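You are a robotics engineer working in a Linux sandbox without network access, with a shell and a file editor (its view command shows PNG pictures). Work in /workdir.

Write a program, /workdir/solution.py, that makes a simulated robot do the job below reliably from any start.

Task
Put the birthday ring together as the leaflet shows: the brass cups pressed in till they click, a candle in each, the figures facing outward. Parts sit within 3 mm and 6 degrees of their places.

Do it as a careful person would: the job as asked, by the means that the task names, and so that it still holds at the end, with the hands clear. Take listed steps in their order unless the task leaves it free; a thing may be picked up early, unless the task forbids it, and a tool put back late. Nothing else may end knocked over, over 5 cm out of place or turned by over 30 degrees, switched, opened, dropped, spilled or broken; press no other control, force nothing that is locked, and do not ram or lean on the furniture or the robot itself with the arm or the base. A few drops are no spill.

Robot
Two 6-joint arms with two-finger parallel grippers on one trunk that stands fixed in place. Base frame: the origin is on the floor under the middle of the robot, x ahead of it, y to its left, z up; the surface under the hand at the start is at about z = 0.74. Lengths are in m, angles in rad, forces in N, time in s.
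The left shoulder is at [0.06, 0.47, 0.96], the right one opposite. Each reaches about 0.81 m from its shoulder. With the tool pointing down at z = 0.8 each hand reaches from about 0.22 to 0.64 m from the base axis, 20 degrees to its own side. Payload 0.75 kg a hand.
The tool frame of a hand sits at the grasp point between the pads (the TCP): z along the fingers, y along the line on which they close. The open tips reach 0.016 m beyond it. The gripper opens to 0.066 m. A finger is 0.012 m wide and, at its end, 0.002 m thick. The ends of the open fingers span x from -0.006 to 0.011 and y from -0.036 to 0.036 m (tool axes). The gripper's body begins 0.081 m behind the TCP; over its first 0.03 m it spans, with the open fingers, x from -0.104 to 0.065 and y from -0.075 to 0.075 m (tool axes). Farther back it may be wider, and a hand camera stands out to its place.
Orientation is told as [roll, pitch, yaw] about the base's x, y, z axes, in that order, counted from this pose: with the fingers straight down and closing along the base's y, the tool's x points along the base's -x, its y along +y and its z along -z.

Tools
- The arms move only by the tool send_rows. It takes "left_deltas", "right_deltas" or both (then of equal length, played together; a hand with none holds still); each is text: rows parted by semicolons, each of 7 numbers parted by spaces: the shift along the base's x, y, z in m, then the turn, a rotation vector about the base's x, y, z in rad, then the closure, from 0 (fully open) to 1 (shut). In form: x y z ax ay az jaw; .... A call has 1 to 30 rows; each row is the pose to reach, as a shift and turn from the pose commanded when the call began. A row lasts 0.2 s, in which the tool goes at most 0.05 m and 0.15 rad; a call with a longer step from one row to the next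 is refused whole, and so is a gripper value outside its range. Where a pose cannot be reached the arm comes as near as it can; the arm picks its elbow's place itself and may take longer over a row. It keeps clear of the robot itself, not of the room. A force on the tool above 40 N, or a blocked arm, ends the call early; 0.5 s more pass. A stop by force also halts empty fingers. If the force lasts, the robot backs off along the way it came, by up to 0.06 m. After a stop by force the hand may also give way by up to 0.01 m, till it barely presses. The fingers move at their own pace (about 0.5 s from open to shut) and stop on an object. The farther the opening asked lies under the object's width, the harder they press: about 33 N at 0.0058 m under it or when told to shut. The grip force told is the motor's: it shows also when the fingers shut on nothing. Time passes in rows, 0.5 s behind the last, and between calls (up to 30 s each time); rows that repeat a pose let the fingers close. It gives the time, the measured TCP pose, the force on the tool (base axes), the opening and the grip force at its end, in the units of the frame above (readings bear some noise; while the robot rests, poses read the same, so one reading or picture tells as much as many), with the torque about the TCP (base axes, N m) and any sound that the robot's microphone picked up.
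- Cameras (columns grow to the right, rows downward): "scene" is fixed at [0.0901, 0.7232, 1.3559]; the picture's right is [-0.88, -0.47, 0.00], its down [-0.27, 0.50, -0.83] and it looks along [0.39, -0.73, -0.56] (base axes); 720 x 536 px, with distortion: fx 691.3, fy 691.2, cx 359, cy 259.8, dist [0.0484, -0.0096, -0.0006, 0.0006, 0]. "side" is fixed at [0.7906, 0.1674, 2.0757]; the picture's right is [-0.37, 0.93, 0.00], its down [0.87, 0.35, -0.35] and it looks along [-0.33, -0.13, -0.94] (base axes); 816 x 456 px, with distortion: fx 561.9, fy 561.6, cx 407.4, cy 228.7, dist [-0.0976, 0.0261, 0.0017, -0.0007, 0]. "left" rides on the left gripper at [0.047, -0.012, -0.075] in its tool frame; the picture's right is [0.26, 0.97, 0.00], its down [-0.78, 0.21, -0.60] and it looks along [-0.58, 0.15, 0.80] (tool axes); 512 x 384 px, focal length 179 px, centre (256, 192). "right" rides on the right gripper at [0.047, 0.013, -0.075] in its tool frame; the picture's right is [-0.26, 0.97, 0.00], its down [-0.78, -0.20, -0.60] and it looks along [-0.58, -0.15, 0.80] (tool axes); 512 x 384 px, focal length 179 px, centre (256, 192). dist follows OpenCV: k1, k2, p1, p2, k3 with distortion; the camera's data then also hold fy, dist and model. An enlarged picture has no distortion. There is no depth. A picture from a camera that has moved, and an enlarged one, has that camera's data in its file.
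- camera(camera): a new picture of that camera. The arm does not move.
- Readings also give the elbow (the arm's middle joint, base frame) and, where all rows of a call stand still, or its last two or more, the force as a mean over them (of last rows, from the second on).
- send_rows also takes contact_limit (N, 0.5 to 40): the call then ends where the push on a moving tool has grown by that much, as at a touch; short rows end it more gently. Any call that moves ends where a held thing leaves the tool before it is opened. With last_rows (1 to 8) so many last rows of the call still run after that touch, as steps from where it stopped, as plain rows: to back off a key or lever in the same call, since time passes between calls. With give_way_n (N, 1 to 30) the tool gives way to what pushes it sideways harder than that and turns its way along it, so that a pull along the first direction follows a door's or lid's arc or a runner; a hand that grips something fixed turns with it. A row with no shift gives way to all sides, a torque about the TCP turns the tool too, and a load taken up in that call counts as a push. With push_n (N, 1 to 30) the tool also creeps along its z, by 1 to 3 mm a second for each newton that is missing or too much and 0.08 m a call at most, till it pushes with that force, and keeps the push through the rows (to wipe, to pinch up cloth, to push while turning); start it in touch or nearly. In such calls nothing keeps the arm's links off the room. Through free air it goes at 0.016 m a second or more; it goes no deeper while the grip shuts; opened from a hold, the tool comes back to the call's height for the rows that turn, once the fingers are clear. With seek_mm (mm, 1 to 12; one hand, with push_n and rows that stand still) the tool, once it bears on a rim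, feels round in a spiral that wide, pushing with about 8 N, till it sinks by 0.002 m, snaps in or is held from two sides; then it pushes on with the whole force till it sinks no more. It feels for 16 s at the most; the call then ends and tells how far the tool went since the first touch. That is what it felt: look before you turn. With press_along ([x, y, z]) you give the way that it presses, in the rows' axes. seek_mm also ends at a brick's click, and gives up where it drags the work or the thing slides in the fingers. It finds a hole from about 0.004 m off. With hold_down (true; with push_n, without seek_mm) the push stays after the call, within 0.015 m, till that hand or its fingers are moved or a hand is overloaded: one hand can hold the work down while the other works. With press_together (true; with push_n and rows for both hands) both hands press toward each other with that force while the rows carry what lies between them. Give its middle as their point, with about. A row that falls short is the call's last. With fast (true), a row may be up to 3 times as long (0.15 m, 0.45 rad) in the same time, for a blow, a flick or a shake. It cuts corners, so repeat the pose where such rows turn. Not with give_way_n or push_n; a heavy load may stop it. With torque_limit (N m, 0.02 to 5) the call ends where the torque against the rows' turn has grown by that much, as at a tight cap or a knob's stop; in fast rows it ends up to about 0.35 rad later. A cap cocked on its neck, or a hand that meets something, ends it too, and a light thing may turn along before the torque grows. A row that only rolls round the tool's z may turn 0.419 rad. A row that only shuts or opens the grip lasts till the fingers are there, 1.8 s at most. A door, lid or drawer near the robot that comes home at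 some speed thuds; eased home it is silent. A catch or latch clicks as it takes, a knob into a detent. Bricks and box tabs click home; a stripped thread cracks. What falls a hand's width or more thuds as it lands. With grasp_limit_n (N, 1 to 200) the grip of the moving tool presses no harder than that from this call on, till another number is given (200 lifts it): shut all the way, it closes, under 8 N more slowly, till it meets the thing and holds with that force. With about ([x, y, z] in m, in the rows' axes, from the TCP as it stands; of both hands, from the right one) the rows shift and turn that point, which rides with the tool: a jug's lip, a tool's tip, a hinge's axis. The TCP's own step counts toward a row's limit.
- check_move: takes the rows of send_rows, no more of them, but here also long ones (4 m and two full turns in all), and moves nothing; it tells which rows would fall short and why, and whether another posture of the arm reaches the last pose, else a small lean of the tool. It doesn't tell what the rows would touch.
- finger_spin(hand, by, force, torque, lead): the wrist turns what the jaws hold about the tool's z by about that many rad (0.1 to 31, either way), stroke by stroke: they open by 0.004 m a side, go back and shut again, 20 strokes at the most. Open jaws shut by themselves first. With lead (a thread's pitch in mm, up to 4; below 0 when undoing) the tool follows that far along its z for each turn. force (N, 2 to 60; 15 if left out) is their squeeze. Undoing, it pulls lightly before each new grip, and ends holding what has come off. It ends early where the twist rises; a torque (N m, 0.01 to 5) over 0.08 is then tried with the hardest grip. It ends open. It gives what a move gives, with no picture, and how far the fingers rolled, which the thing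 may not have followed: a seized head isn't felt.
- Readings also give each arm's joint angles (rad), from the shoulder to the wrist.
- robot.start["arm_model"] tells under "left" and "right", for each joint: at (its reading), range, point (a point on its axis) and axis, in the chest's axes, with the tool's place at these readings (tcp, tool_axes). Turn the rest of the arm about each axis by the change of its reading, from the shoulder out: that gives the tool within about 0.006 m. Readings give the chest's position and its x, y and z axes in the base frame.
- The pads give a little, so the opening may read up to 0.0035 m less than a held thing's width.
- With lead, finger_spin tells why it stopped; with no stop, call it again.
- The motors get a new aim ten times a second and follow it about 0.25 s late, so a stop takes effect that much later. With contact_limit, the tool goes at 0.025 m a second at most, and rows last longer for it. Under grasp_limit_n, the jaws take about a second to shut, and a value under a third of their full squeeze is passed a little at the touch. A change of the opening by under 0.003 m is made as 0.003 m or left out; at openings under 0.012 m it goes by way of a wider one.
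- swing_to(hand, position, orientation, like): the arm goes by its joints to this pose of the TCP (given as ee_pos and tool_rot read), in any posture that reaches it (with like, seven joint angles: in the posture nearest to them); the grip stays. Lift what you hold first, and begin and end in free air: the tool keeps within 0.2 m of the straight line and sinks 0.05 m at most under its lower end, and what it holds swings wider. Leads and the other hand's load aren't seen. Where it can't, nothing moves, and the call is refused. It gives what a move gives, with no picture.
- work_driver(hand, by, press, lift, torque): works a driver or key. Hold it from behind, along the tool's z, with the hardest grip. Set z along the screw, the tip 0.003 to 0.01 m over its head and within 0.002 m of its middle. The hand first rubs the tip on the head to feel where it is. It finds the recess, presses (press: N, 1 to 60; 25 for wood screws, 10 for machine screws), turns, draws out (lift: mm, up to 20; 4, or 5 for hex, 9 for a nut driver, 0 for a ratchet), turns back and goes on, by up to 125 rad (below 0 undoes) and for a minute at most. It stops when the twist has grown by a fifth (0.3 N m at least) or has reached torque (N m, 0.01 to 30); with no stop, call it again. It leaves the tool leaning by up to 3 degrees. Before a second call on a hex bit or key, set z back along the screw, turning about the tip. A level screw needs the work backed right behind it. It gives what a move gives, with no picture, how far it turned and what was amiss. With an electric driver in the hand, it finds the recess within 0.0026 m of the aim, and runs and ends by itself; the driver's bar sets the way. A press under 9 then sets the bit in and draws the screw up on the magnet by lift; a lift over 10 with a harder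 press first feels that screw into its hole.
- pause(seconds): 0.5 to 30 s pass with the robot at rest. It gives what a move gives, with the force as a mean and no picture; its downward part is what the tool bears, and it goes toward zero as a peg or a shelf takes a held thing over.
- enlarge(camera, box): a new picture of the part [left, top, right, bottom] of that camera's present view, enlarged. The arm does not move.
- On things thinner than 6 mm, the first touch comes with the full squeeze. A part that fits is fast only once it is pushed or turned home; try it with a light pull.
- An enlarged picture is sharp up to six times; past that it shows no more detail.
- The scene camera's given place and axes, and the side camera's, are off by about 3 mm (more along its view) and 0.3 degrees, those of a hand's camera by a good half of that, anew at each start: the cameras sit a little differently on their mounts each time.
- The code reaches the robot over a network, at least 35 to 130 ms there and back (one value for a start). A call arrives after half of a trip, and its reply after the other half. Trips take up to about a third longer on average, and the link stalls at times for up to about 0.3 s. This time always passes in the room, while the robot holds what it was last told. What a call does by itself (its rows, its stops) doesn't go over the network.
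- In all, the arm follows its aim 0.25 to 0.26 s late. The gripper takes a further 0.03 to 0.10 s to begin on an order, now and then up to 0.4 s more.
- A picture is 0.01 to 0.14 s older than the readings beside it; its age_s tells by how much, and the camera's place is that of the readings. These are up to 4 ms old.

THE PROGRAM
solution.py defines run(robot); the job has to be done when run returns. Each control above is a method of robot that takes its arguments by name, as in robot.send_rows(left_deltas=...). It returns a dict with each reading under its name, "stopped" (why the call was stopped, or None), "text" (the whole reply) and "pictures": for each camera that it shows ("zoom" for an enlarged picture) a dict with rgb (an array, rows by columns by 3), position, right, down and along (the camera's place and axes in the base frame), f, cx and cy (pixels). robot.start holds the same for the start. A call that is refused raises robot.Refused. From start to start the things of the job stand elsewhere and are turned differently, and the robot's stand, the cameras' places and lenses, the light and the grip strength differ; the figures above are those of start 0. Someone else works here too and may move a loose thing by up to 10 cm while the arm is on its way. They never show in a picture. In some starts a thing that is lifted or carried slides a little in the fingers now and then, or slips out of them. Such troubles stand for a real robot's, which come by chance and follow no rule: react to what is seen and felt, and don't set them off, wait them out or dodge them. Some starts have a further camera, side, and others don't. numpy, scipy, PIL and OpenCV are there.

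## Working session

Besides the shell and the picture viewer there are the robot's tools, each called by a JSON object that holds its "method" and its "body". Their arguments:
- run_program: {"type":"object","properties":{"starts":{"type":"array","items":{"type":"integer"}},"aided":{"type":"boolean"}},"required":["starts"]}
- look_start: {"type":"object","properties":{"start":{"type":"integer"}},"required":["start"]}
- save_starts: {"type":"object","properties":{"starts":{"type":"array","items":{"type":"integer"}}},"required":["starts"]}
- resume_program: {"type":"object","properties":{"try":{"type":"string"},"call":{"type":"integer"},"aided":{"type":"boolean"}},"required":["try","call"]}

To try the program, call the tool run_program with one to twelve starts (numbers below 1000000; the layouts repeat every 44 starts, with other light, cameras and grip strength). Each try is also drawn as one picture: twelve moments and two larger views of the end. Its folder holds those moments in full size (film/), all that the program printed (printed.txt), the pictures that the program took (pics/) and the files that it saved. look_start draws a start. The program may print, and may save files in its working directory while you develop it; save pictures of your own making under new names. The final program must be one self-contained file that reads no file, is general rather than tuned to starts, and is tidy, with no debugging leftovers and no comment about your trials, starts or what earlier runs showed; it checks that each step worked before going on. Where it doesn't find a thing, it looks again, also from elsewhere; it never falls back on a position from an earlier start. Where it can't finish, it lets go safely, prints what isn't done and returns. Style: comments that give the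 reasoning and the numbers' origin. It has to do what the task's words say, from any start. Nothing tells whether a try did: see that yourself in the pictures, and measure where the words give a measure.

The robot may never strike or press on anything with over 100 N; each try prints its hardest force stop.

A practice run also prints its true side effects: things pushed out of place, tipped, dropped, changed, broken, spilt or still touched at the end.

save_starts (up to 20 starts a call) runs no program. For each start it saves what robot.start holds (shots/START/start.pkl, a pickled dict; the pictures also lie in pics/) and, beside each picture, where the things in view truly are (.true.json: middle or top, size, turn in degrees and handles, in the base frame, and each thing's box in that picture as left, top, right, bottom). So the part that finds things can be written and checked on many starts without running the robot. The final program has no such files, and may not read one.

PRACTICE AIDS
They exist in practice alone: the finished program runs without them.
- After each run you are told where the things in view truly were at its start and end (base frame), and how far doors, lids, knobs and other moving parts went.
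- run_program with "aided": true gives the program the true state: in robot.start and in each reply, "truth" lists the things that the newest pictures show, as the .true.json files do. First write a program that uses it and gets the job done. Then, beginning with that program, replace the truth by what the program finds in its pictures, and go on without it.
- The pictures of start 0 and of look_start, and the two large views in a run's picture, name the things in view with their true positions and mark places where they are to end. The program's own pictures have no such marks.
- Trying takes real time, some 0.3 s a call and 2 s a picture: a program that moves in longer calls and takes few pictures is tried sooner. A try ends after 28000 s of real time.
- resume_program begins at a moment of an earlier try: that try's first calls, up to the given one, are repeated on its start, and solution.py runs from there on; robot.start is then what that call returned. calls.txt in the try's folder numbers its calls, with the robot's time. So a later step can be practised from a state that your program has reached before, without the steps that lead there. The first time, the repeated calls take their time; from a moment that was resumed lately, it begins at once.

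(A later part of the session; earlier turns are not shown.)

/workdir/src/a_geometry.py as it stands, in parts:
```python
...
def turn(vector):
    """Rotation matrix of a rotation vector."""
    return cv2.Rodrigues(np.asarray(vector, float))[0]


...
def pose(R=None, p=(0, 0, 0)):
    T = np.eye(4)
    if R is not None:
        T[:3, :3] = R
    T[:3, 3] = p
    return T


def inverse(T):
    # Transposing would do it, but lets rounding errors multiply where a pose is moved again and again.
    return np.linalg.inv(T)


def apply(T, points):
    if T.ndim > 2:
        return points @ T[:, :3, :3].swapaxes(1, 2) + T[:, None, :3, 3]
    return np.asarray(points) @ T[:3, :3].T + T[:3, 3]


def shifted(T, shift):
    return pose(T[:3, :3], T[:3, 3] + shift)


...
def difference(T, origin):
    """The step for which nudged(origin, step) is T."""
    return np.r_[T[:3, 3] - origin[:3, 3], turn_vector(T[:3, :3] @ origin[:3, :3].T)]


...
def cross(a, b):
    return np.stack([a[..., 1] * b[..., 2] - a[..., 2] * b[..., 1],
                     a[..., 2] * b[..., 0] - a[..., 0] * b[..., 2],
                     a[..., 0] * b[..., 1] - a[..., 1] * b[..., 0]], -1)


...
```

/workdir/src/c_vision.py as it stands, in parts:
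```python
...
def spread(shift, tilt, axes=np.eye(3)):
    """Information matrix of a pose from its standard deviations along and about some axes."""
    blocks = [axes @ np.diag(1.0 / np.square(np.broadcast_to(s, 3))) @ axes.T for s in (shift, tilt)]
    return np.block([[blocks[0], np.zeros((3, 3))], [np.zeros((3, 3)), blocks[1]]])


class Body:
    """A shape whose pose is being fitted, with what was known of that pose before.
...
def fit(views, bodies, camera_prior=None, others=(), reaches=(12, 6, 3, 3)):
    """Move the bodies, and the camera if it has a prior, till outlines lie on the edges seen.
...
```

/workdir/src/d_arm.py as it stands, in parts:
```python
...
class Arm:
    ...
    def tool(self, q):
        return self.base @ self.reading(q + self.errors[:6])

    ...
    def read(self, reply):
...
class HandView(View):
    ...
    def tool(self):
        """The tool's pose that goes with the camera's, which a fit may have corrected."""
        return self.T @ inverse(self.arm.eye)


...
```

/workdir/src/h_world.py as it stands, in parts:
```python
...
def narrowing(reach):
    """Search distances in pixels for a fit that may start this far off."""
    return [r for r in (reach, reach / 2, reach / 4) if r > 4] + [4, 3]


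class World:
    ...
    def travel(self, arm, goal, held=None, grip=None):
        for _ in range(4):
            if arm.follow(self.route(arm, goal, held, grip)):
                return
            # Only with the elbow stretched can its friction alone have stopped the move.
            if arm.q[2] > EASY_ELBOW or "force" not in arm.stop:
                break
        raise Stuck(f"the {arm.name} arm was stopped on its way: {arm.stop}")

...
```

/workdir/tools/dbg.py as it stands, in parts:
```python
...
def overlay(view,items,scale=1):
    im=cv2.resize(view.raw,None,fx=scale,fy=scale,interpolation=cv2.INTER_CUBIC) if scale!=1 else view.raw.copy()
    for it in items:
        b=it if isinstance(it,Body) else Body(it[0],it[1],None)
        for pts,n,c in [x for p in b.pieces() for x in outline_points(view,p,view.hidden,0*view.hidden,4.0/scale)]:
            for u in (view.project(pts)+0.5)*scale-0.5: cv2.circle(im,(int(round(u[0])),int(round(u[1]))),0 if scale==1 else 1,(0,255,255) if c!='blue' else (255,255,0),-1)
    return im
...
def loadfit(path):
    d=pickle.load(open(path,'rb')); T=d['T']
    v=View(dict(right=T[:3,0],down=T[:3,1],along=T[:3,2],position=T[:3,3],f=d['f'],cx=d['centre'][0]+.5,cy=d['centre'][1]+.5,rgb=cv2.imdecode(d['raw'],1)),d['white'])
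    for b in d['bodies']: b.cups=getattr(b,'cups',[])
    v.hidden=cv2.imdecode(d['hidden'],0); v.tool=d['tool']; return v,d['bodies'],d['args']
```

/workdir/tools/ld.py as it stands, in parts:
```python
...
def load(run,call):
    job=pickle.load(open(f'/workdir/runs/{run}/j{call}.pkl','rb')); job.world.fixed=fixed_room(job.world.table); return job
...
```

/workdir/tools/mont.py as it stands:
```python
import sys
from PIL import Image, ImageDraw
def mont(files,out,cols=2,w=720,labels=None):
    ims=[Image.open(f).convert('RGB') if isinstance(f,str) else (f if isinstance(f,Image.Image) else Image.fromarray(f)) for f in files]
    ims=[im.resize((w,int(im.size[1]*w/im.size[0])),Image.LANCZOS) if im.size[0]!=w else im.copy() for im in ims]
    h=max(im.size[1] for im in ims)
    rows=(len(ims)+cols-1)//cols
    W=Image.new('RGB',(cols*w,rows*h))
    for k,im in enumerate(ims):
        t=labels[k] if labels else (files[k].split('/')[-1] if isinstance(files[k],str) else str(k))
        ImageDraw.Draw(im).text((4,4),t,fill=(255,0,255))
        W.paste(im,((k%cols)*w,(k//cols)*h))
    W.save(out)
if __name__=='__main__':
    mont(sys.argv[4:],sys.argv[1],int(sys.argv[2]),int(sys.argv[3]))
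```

View /tmp/w/m.png

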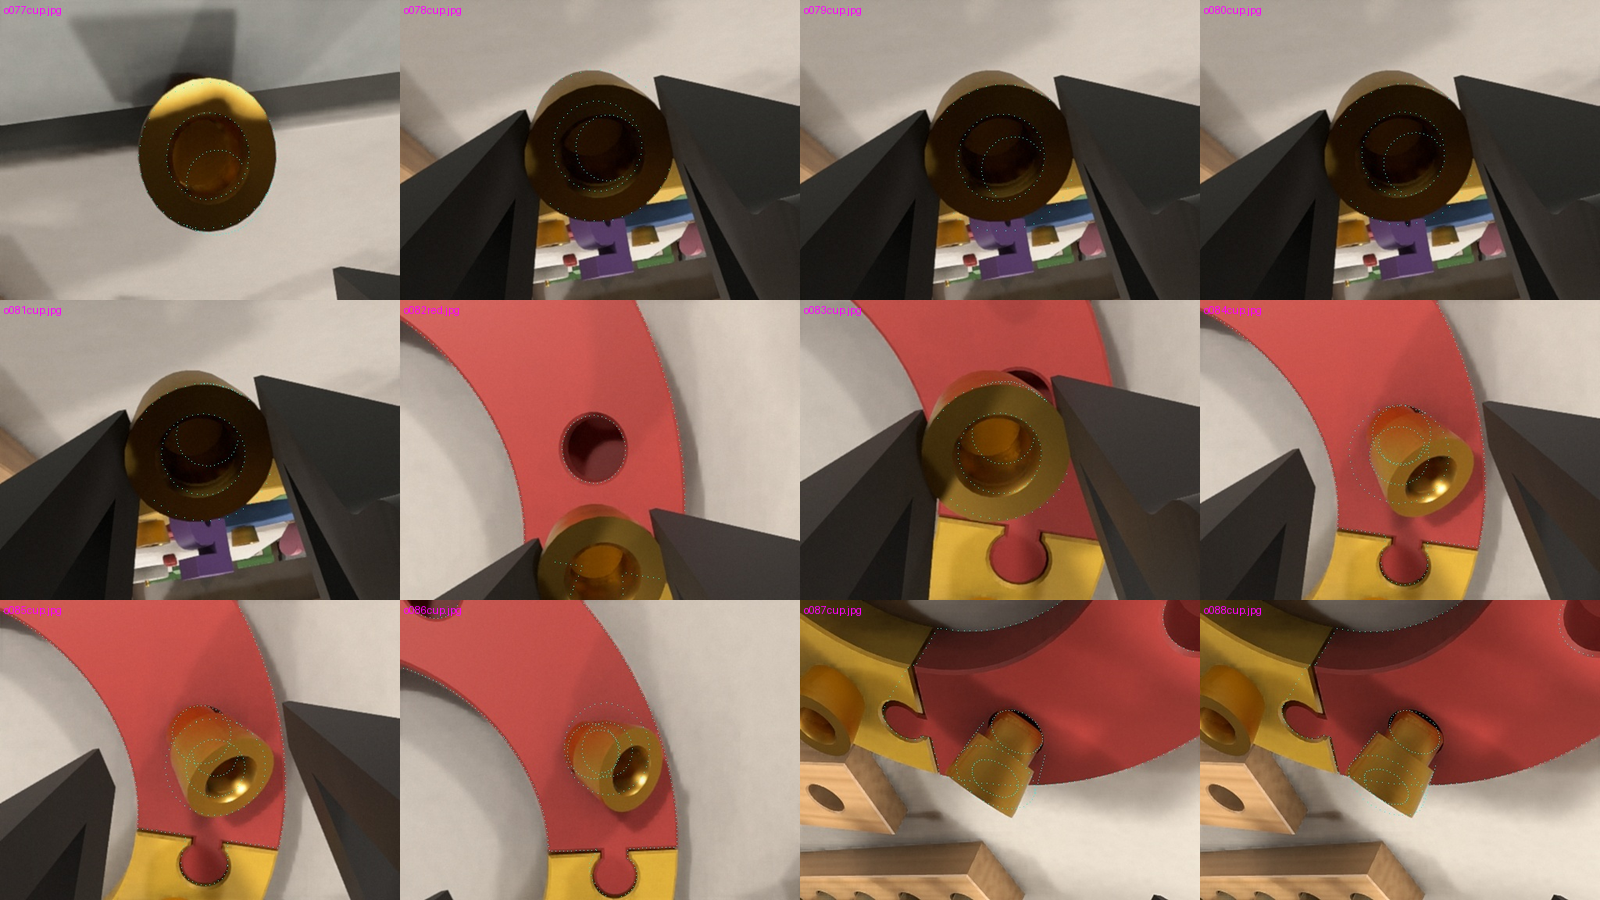

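```bash
cd /workdir && grep -n "o77 " runs/054_start14/log.txt | head -1; sed -n 168,203p runs/054_start14/log.txt | cut -c1-210; grep -n -B3 -A25 'slipped' runs/053_start7/log.txt | cut -c1-200 | head -60
```

```text
190:   fit o77 cup 0.68/157 [ -0.3   1.2   0.  -22.6  -5.3 -50.8]
   fit o70 green 0.95/258 [-0.3  0.2  0.  -0.5  0.4 -0.7]
   dip 9 calls [-2.4 -0.1 -2.4 -2.6  0.6 -8.7] F [-4.9, -5.5, 2.7]
    >> 425 send_rows heard: snap
   press 32.0 clicked True [-0.2 -0.4 -2.4 -0.1 -0.2  1.8]
STEP call 426 t 621 a cup in the yellow quarter ring [401.7 -63.5] 30
  pick cup right lean 8 w 25.0 final True  [ 462.7 -284. ] -> [ 465.9 -114.6] elbow 1.57 1.14 
   fit o71 cup 0.95/147 [-0.5 -0.4 -0.  -0.  -0.1  4.3]
   fit o72 cup 0.95/146 [ 0.4 -0.4  0.2 -6.4 -3.6 -0.1]
  picked w 23.1 held off [-1.6 -0.3  0.4  4.9 -5.4  0.8]
   fit o73 yellow 0.98/211 [ 0.2  0.3 -0.   0.1 -0.2  8.3]
   fit o74 cup 0.95/150 [-0.1  0.2  0.   8.2  6.9  0.3]
   dip 7 calls [-0.9 -0.1 -2.8 -3.7 -1.2 -4.6] F [-2.6, -2.2, 5.2]
   sink 2 calls, to seat 6.2 went [ 0.9  0.4 -7.   0.5 -0.9 -0.6] F [-5.8, -5.4, 11.8]
   fit o75 yellow 1.00/173 [ 0.3  0.6 -0.   0.1 -0.1 -0.7] cup 1.00/121 [ 0.1 -0.6 -0.8 -8.2 -5.1  0.9]
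  misfit a cup in the yellow quarter 0.8 mm 0.8 deg
STEP call 451 t 650 a cup in the yellow quarter ring [402.1 -62.6] 30
   fit o76 yellow 0.99/187 [ 0.7 -0.7  0.   0.1  0.4 -1.8]
   dip 3 calls [-1.2  0.2 -3.3 -4.8  4.6 -0.5] F [-12.0, -10.7, 4.1]
    >> 458 send_rows heard: snap
   press 32.0 clicked True [-0.2 -0.3 -1.3 -3.3  3.7  1.2]
STEP call 459 t 662 a cup in the red quarter ring [402.8 -63.2] 30
  pick cup right lean 32 w 25.0 final True  [ 432.8 -368.1] -> [484.5 -54.2] elbow 1.78 1.18 LYING
   fit o77 cup 0.68/157 [ -0.3   1.2   0.  -22.6  -5.3 -50.8]
   fit o78 cup 0.63/113 [ 0.2 -0.3 -0.6 -0.8 -0.5 -1.7]
     refit o79 cup 0.68/107 [ -0.3   2.1   4.5 143.7  27.2  -2.4]
     refit o80 cup 0.74/109 [ -1.    5.8   2.4 121.8  23.8  -0.2]
     refit o81 cup 0.85/124 [  -0.2    3.8   -7.1 -273.4  -56.2  -13.8]
  picked w 22.9 held off [  1.8  -0.5   7.5   9.4 279.3   4.9]
   fit o82 red 0.96/136 [-0.9  0.9  0.  -0.   0.   2.2]
   fit o83 cup 0.72/127 [-0.2  0.6 -0.1 18.8  3.6  0.1]
   dip 7 calls [-0.6 -0.4 -3.5 -5.   4.4 -3.3] F [-8.3, -8.0, 3.0]
   sink 2 calls, to seat 5.5 went [ 1.   0.2 -4.   5.3 -2.1 -0.2] F [-13.2, -11.7, 10.9]
   fit o84 red 0.99/153 [0.3 1.7 0.  0.1 0.  7.7] cup 0.24/120 [-0.2 -0.7 -0.3  7.3  3.8  1.1]
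     refit o85 red 0.94/172 [ 0.6  0.8 -0.   0.1 -0.   7.4] cup 0.40/121 [ 3.5 -5.1  0.6  5.6 13.3  0.2]
   fit o86 red 0.96/193 [-0.1  1.2 -0.  -0.  -0.   2.7] cup 0.26/110 [ 1.1 -0.   0.5  6.5 18.7  0. ]
   fit o87 red 0.94/89 [-0.3  1.1 -0.  -0.1 -0.   4.5] cup 0.25/116 [  0.    0.2   0.5   1.3 -15.7  -1. ]
130-   fit o55 cup 0.99/113 [-0.6  0.1  0.4 -7.7 -0.8  0.8]
131-  picked w 22.8 held off [ 2.  -0.6 -0.9 -0.4 -7.7 -1.1]
132-    >> 325 send_rows stopped in row 9 (right hand): the held thing left the tool; the commanded pose is now the measured one
133:PRINT Looking again, since the cup slipped out of the fingers.
134-GIVE UP holds False w 0.0
135-FIND AGAIN cup call 328
136-   find cup 3 [69 35 0.446,-0.004]
137-   find cup 6 [64 43 0.461,-0.011 L] [47 15 0.478,-0.017 L]
138-   find blue 18 [92 88 0.395,-0.169] [47 17 0.457,-0.154]
139-   find green 18 [92 88 0.479,-0.088] [50 36 0.454,-0.147]
140-   find yellow 18 [98 88 0.398,-0.005] [54 35 0.460,-0.032]
141-   find red 18 [98 89 0.314,-0.085] [52 25 0.325,-0.022]
142-   find five 18 [100 80 0.436,-0.270]
143-   find flower 18 [99 92 0.539,-0.135] [61 38 0.267,-0.280]
144-   find heart 18 [99 92 0.562,-0.305] [51 25 0.613,-0.325 L]
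145-   find cup 18 [98 100 0.426,-0.339] [92 96 0.320,-0.264] [99 50 0.592,0.350] [98 44 0.622,0.375 L] [88 40 0.687,0.014 L] [78 45 0.699,0.021 L]
146-   find candle 18 [99 99 0.625,-0.198] [99 99 0.623,-0.237] [99 99 0.622,-0.276] [99 99 0.622,-0.315] [99 97 0.622,-0.354] [74 75 0.630,-0.319]
147-   find blue 36 [94 96 0.395,-0.169] [49 36 0.336,-0.145]
148-   find green 36 [94 91 0.479,-0.088]
149-   find yellow 36 [98 85 0.398,-0.005] [53 29 0.461,-0.033]
150-   find red 36 [98 94 0.314,-0.085] [49 21 0.325,-0.022]
151-   find five 36 [100 78 0.436,-0.270]
152-   find flower 36 [99 92 0.539,-0.135] [49 26 0.563,0.427 L]
153-   find heart 36 [99 91 0.562,-0.305]
154-   find cup 36 [98 99 0.426,-0.339] [94 99 0.320,-0.263] [100 51 0.584,0.338 L] [99 44 0.598,0.333 L] [80 45 0.700,0.025 L] [89 36 0.689,0.008 L]
155-   find candle 36 [99 100 0.621,-0.276] [99 100 0.622,-0.314] [99 100 0.621,-0.353] [100 99 0.626,-0.198] [99 98 0.622,-0.237] [68 72 0.626,-0.358]
156-SURVEY five 0.436,-0.270 y133; flower 0.539,-0.135 y13; heart 0.562,-0.305 y122; cup 0.426,-0.339; cup 0.320,-0.263; candle 0.621,-0.276; candle 0.622,-0.314; candle 0.621,-0.353; candle 0.626,-0.
157-STEP call 486 t 794 a cup in the green quarter ring [396.  -86.8] 179
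158-  pick cup right lean 16 w 25.0 final True  [ 320.  -263.5] -> [473.1 -56.4] elbow 1.93 1.14 
```

```bash
cd /workdir && ls -d runs/0[2-5]*_start* | wc -l; grep -l "left the tool" runs/*/log.txt | tr '\n' ' '; echo; grep -H "slipped" runs/*/log.txt runs/*/printed.txt | sed 's/Looking again, since//' | cut -c1-140; grep -h "PRINT" runs/04*/log.txt runs/03[5-9]*/log.txt runs/05[34]*/log.txt | sort | uniq -c | sort -rn | cut -c1-150 | head -20
```

```text
113
runs/026_start3/log.txt runs/032_start6/log.txt runs/032_start7/log.txt runs/042_start18/log.txt runs/042_start23/log.txt runs/042_start25/log.txt runs/043_start34/log.txt runs/044_start39/log.txt runs/044_start40/log.txt runs/053_start7/log.txt 
runs/032_start6/log.txt:PRINT  the yellow quarter slipped out of the fingers.
runs/032_start7/log.txt:PRINT  the green quarter slipped out of the fingers.
runs/042_start18/log.txt:PRINT  the green quarter slipped out of the fingers.
runs/042_start23/log.txt:PRINT  the green quarter slipped out of the fingers.
runs/042_start23/log.txt:PRINT  the red quarter slipped out of the fingers.
runs/042_start25/log.txt:PRINT  the blue quarter slipped out of the fingers.
runs/043_start34/log.txt:PRINT  the green quarter slipped out of the fingers.
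runs/044_start39/log.txt:PRINT  the red quarter slipped out of the fingers.
runs/044_start40/log.txt:PRINT  the blue quarter slipped out of the fingers.
runs/053_start7/log.txt:PRINT  the cup slipped out of the fingers.
runs/052_start222/printed.txt: the red quarter slipped out of the fingers.
     17 PRINT Looking again, since the cup is not where it was.
     13 PRINT Looking again, since no hand can bring the heart to its place.
     12 PRINT Looking again, since the blue quarter is not where it was.
     10 PRINT Looking again, since no hand can bring the green quarter to its place.
      8 PRINT Looking again, since no cup is to be seen.
      5 PRINT Looking again, since no hand can bring the five to its place.
      5 PRINT Looking again, since no hand can bring the cup to its place.
      4 PRINT Looking again, since the green quarter is not where it was.
      3 PRINT Looking again, since the red quarter is not where it was.
      3 PRINT Looking again, since the green quarter slipped out of the fingers.
      3 PRINT Looking again, since the five is not to be seen in its place.
      2 PRINT Looking again, since the red quarter slipped out of the fingers.
      2 PRINT Looking again, since the red quarter does not go in.
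      2 PRINT Looking again, since the candle cannot be made out in the fingers.
      2 PRINT Looking again, since the blue quarter slipped out of the fingers.
      1 PRINT Looking again, since the yellow quarter is not where it was.
      1 PRINT Looking again, since the left arm was stopped: a row fell short.
      1 PRINT Looking again, since the five cannot be reached by the fingers.
      1 PRINT Looking again, since the cup slipped out of the fingers.
      1 PRINT Looking again, since the cup does not sit right.
```

```bash
cd /workdir
cat > /tmp/w/held.py <<'E'
import sys; sys.path[:0]=['/workdir/tools']
from dbg import *
from j_errand import *
fs=[]
for n in (78,83,74,72):
    v,B,args=loadfit(f'/workdir/runs/054_start14/v{n:03d}.pkl'); tool=v.tool
    def fitted(T,x=0.,z=0.,swivel=0.,twist=.7*DEG,roll=0):
        pinch=apply(tool,PINCH)
        T=pose(turn(tool[:3,1]*swivel+tool[:3,0]*roll),pinch+tool[:3,:3]@[x,0,z])@shifted(T,-pinch)
        prior=spread([2*MM,.4*MM,1.3*MM],[twist,3*DEG,twist],tool[:3,:3]); lever=np.eye(6); lever[:3,3:]=cross(np.eye(3),pinch-T[:3,3]).T
        b=Body('cup',T,lever.T@prior@lever); fit([v],[b],None,(),narrowing(3*MM*v.f/.1)); return b
    for tw in (1.5,5):
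        body=fitted(B[0].T); s=[body.score]
        for _ in range(3):
            if body.score>.94: break
            best=max((fitted(body.T,*st,tw*DEG) for st in itertools.product((0,-4*MM,4*MM),(0,4*MM),(0,-8*DEG,8*DEG))),key=lambda b:b.score)
            if best.score<body.score+.05 or best.matched<=body.matched: break
            body=best; s.append(body.score)
        d=difference(body.T,B[0].T); print(n,tw,np.round(s,2),d[:3]@tool[:3,:3]*1000,d[3:]@tool[:3,:3]/DEG,(inverse(tool)@body.T)[:3,2])
        f=f'/tmp/w/h{n}_{tw}.png'; cv2.imwrite(f,overlay(v,[body])[...,::-1]); fs.append(f)
E
python3 /tmp/w/held.py; rm -f /tmp/w/m.png; python3 tools/mont.py /tmp/w/m.png 4 400 /tmp/w/h78_1.5.png /tmp/w/h78_5.png /tmp/w/h83_1.5.png /tmp/w/h83_5.png; grep -h MOVED runs/04*/log.txt | head -3; python3 - <<'E'
import json,glob
d=json.load(open(sorted(glob.glob('/workdir/shots/10/pics/*.true.json'))[0]))
print([x for x in d['things'] if 'flower' in x['name']] or d['things'][0])
for f in glob.glob('/workdir/shots/10/pics/*.true.json'): print([x for x in json.load(open(f))['things'] if 'flower' in x['name']])
E
```

```text
78 1.5 [0.64 0.79] [-5.98 -0.28  2.38] [ 0.26 -7.78  0.2 ] [ 0.64  0.01 -0.77]
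78 5 [0.64 0.79] [-6.08 -1.14  2.4 ] [ 1.82 -8.04  1.22] [ 0.64  0.04 -0.76]
83 1.5 [0.82] [-0.18 -0.1   0.12] [ 0.07 -0.53  0.02] [ 0.28  0.01 -0.96]
83 5 [0.82] [-0.18 -0.1   0.12] [ 0.07 -0.53  0.02] [ 0.28  0.01 -0.96]
74 1.5 [0.95] [0.19 0.04 0.02] [ 0.02  0.6  -0.01] [ 0.13  0.01 -0.99]
74 5 [0.95] [0.19 0.04 0.02] [ 0.02  0.6  -0.01] [ 0.13  0.01 -0.99]
72 1.5 [0.94] [-0.43 -0.28 -0.2 ] [ 0.23 -0.15  0.04] [ 0.14  0.   -0.99]
72 5 [0.94] [-0.43 -0.28 -0.2 ] [ 0.23 -0.15  0.04] [ 0.14  0.   -0.99]
MOVED 137 ring quarter [0.567, 0.235, 0.749] tilt 0 from belief 75 mm
MOVED 162 ring quarter [0.457, 0.07, 0.749] tilt 0 from belief 95 mm
MOVED 250 ring quarter [0.393, 0.184, 0.749] tilt 0 from belief 44 mm
[{'name': 'flower figure', 'centre': [0.39, -0.278, 0.749], 'size': [0.039, 0.022, 0.057], 'yaw': -83.0, 'tilt': 97, 'foot_top_z': [0.735, 0.764], 'box': [0, 35, 27, 81]}]
[{'name': 'flower figure', 'centre': [0.39, -0.278, 0.749], 'size': [0.039, 0.022, 0.057], 'yaw': -83.0, 'tilt': 97, 'foot_top_z': [0.735, 0.764], 'box': [443, 299, 469, 323]}]
[{'name': 'flower figure', 'centre': [0.39, -0.278, 0.749], 'size': [0.039, 0.022, 0.057], 'yaw': -83.0, 'tilt': 97, 'foot_top_z': [0.735, 0.764], 'box': [273, 180, 297, 201]}]
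[{'name': 'flower figure', 'centre': [0.39, -0.278, 0.749], 'size': [0.039, 0.022, 0.057], 'yaw': -83.0, 'tilt': 97, 'foot_top_z': [0.735, 0.764], 'box': [213, 108, 236, 138]}]
[{'name': 'flower figure', 'centre': [0.39, -0.278, 0.749], 'size': [0.039, 0.022, 0.057], 'yaw': -83.0, 'tilt': 97, 'foot_top_z': [0.735, 0.764], 'box': [0, 35, 27, 81]}]
```

View /tmp/w/m.png

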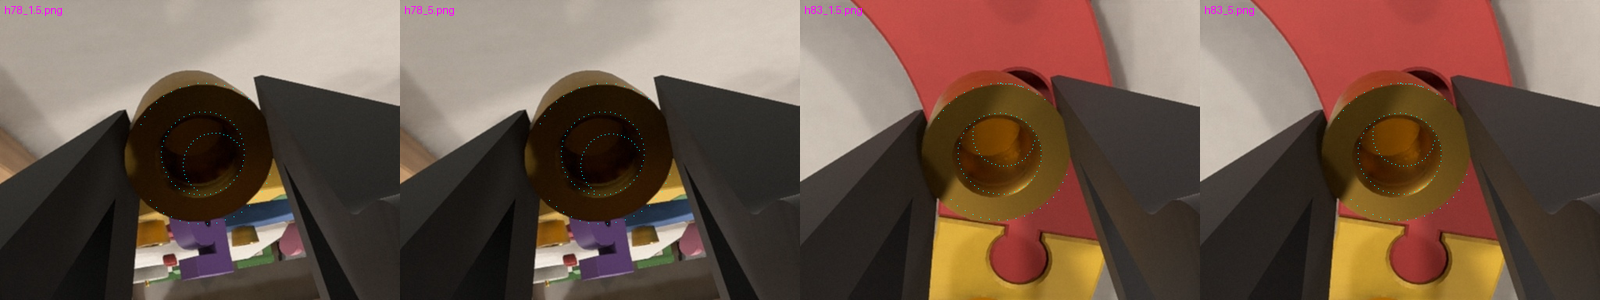

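```bash
cd /workdir && python3 - <<'E'
s=open('/tmp/w/held.py').read()
s=s.replace("for tw in (1.5,5):","for tw in (1.5,):").replace("range(3)","range(4)")
s=s.replace("best=max((fitted(body.T,*st,tw*DEG) for st in itertools.product((0,-4*MM,4*MM),(0,4*MM),(0,-8*DEG,8*DEG))),key=lambda b:b.score)",
"best=max([fitted(body.T,*st,tw*DEG) for st in itertools.product((0,-4*MM,4*MM),(0,4*MM),(0,-8*DEG,8*DEG))]+[fitted(body.T,0,0,a*DEG,3*DEG,b*DEG) for a in (0,-8,8,-16,16) for b in (-8,8)],key=lambda b:b.score)")
open('/tmp/w/held.py','w').write(s)
E
python3 /tmp/w/held.py; rm -f /tmp/w/m.png; python3 tools/mont.py /tmp/w/m.png 2 512 /tmp/w/h78_1.5.png  /tmp/w/h83_1.5.png
```

```text
78 1.5 [0.64 0.79] [-5.98 -0.28  2.38] [ 0.26 -7.78  0.2 ] [ 0.64  0.01 -0.77]
83 1.5 [0.82] [-0.18 -0.1   0.12] [ 0.07 -0.53  0.02] [ 0.28  0.01 -0.96]
74 1.5 [0.95] [0.19 0.04 0.02] [ 0.02  0.6  -0.01] [ 0.13  0.01 -0.99]
72 1.5 [0.94] [-0.43 -0.28 -0.2 ] [ 0.23 -0.15  0.04] [ 0.14  0.   -0.99]
```

View /tmp/w/m.png

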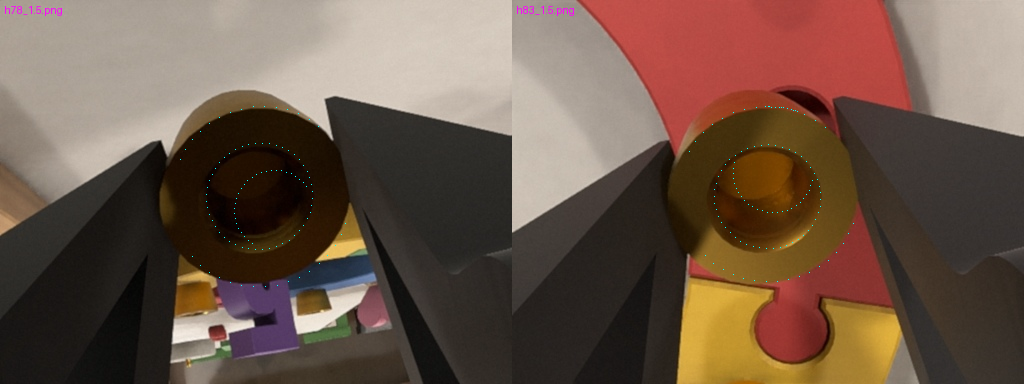

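```bash
cd /workdir && cat > /tmp/w/held2.py <<'E'
import sys; sys.path[:0]=['/workdir/tools']
from dbg import *
from j_errand import *
for n in (78,83,74):
    v,B,args=loadfit(f'/workdir/runs/054_start14/v{n:03d}.pkl'); tool=v.tool
    def fitted(T,swivel=0.,roll=0.,twist=3*DEG):
        pinch=apply(T,UP*CUP_HEIGHT)
        T=pose(turn(tool[:3,1]*swivel+tool[:3,0]*roll),pinch)@shifted(T,-pinch)
        prior=spread([2*MM,.4*MM,1.3*MM],[twist,3*DEG,twist],tool[:3,:3]); lever=np.eye(6); lever[:3,3:]=cross(np.eye(3),pinch-T[:3,3]).T
        b=Body('cup',T,lever.T@prior@lever); fit([v],[b],None,(),narrowing(3*MM*v.f/.1)); return b
    b0=fitted(B[0].T); A=np.arange(-40,41,8); R=[[fitted(b0.T,a*DEG,r*DEG) for r in A[2:-2]] for a in A]
    print(n,b0.score)
    for a,row in zip(A,R): print('%4d'%a,*['%3d/%3d'%(b.score*100,b.matched) for b in row])
    best=max((b for r in R for b in r),key=lambda b:b.score); print((inverse(tool)@best.T)[:3,2],(inverse(tool)@b0.T)[:3,2])
    cv2.imwrite(f'/tmp/w/h{n}_1.5.png',overlay(v,[best])[...,::-1])
E
python3 /tmp/w/held2.py; rm -f /tmp/w/m.png; python3 tools/mont.py /tmp/w/m.png 2 512 /tmp/w/h78_1.5.png  /tmp/w/h83_1.5.png
```

```text
78 0.6608695652173913
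 -40  69/ 93  71/ 94  68/ 95  64/ 97  67/101  64/ 97  65/ 91
 -32  62/ 78  67/ 94  70/104  74/117  71/111  74/114  73/107
 -24  71/ 91  69/ 91  65/ 91  60/ 96  65/105  63/ 98  56/ 82
 -16  63/ 80  60/ 78  58/ 76  69/ 91  64/ 81  64/ 84  64/ 88
  -8  60/ 73  62/ 74  64/ 74  62/ 67  62/ 67  61/ 65  70/ 86
   0  60/ 75  63/ 70  60/ 63  67/ 79  71/ 89  70/ 89  66/ 70
   8  60/ 76  58/ 64  62/ 66  66/ 76  66/ 83  64/ 73  63/ 67
  16  67/ 88  61/ 74  50/ 60  60/ 63  63/ 67  64/ 67  64/ 73
  24  53/ 72  51/ 69  41/ 59  55/ 81  95/150  95/141  50/ 69
  32  47/ 70  49/ 70  59/ 88  58/ 87  94/148  68/101  60/ 86
  40  39/ 57  43/ 64  50/ 75  52/ 76  45/ 69  50/ 79  57/ 86
[ 0.08  0.16 -0.98] [ 0.52  0.01 -0.85]
83 0.8220338983050848
 -40  61/ 80  57/ 77  53/ 77  54/ 84  63/100  62/ 95  58/ 83
 -32  53/ 69  52/ 68  60/ 81  62/ 84  72/ 95  77/105  78/115
 -24  55/ 71  61/ 78  76/ 91  74/ 80  79/ 87  80/ 86  76/ 97
 -16  58/ 71  68/ 81  67/ 73  68/ 82  78/100  68/ 79  66/ 73
  -8  60/ 75  70/ 85  65/ 69  71/ 81  76/ 86  71/ 80  69/ 77
   0  59/ 76  67/ 86  78/100  83/ 96  83/ 89  84/104  80/ 97
   8  58/ 80  70/ 95  75/105  77/109  66/ 93  72/ 97  72/ 96
  16  48/ 70  51/ 72  69/ 99  67/106  76/118  60/ 86  52/ 73
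  24  39/ 57  40/ 58  45/ 66  51/ 78  43/ 66  49/ 72  41/ 60
  32  33/ 52  37/ 55  30/ 43  36/ 52  42/ 62  42/ 63  37/ 54
  40  32/ 51  29/ 44  34/ 51  35/ 53  33/ 50  44/ 66  38/ 60
[ 0.27  0.29 -0.92] [ 0.28  0.02 -0.96]
74 0.959731543624161
 -40  42/ 53  43/ 56  49/ 66  58/ 77  65/ 90  59/ 79  58/ 84
 -32  55/ 71  59/ 74  66/ 79  64/ 69  66/ 73  69/ 73  61/ 74
 -24  62/ 76  72/ 83  71/ 75  65/ 82  67/ 86  66/ 74  66/ 70
 -16  66/ 84  70/ 84  78/ 86  77/ 85  70/ 82  68/ 78  62/ 66
  -8  63/ 82  65/ 81  79/103  95/137  83/ 88  76/ 80  65/ 77
   0  64/ 87  69/ 92  91/141  96/144  95/140  60/ 83  51/ 72
   8  56/ 82  63/ 91  69/103  78/120  71/112  51/ 74  47/ 66
  16  53/ 79  56/ 82  63/ 92  60/ 89  52/ 79  51/ 75  40/ 60
  24  55/ 89  31/ 48  32/ 46  36/ 51  37/ 55  36/ 53  37/ 55
  32  37/ 60  28/ 44  24/ 36  33/ 49  33/ 51  38/ 59  37/ 59
  40  32/ 54  35/ 56  29/ 45  29/ 46  32/ 51  37/ 60  37/ 63
[ 0.13  0.01 -0.99] [ 0.14  0.01 -0.99]
```

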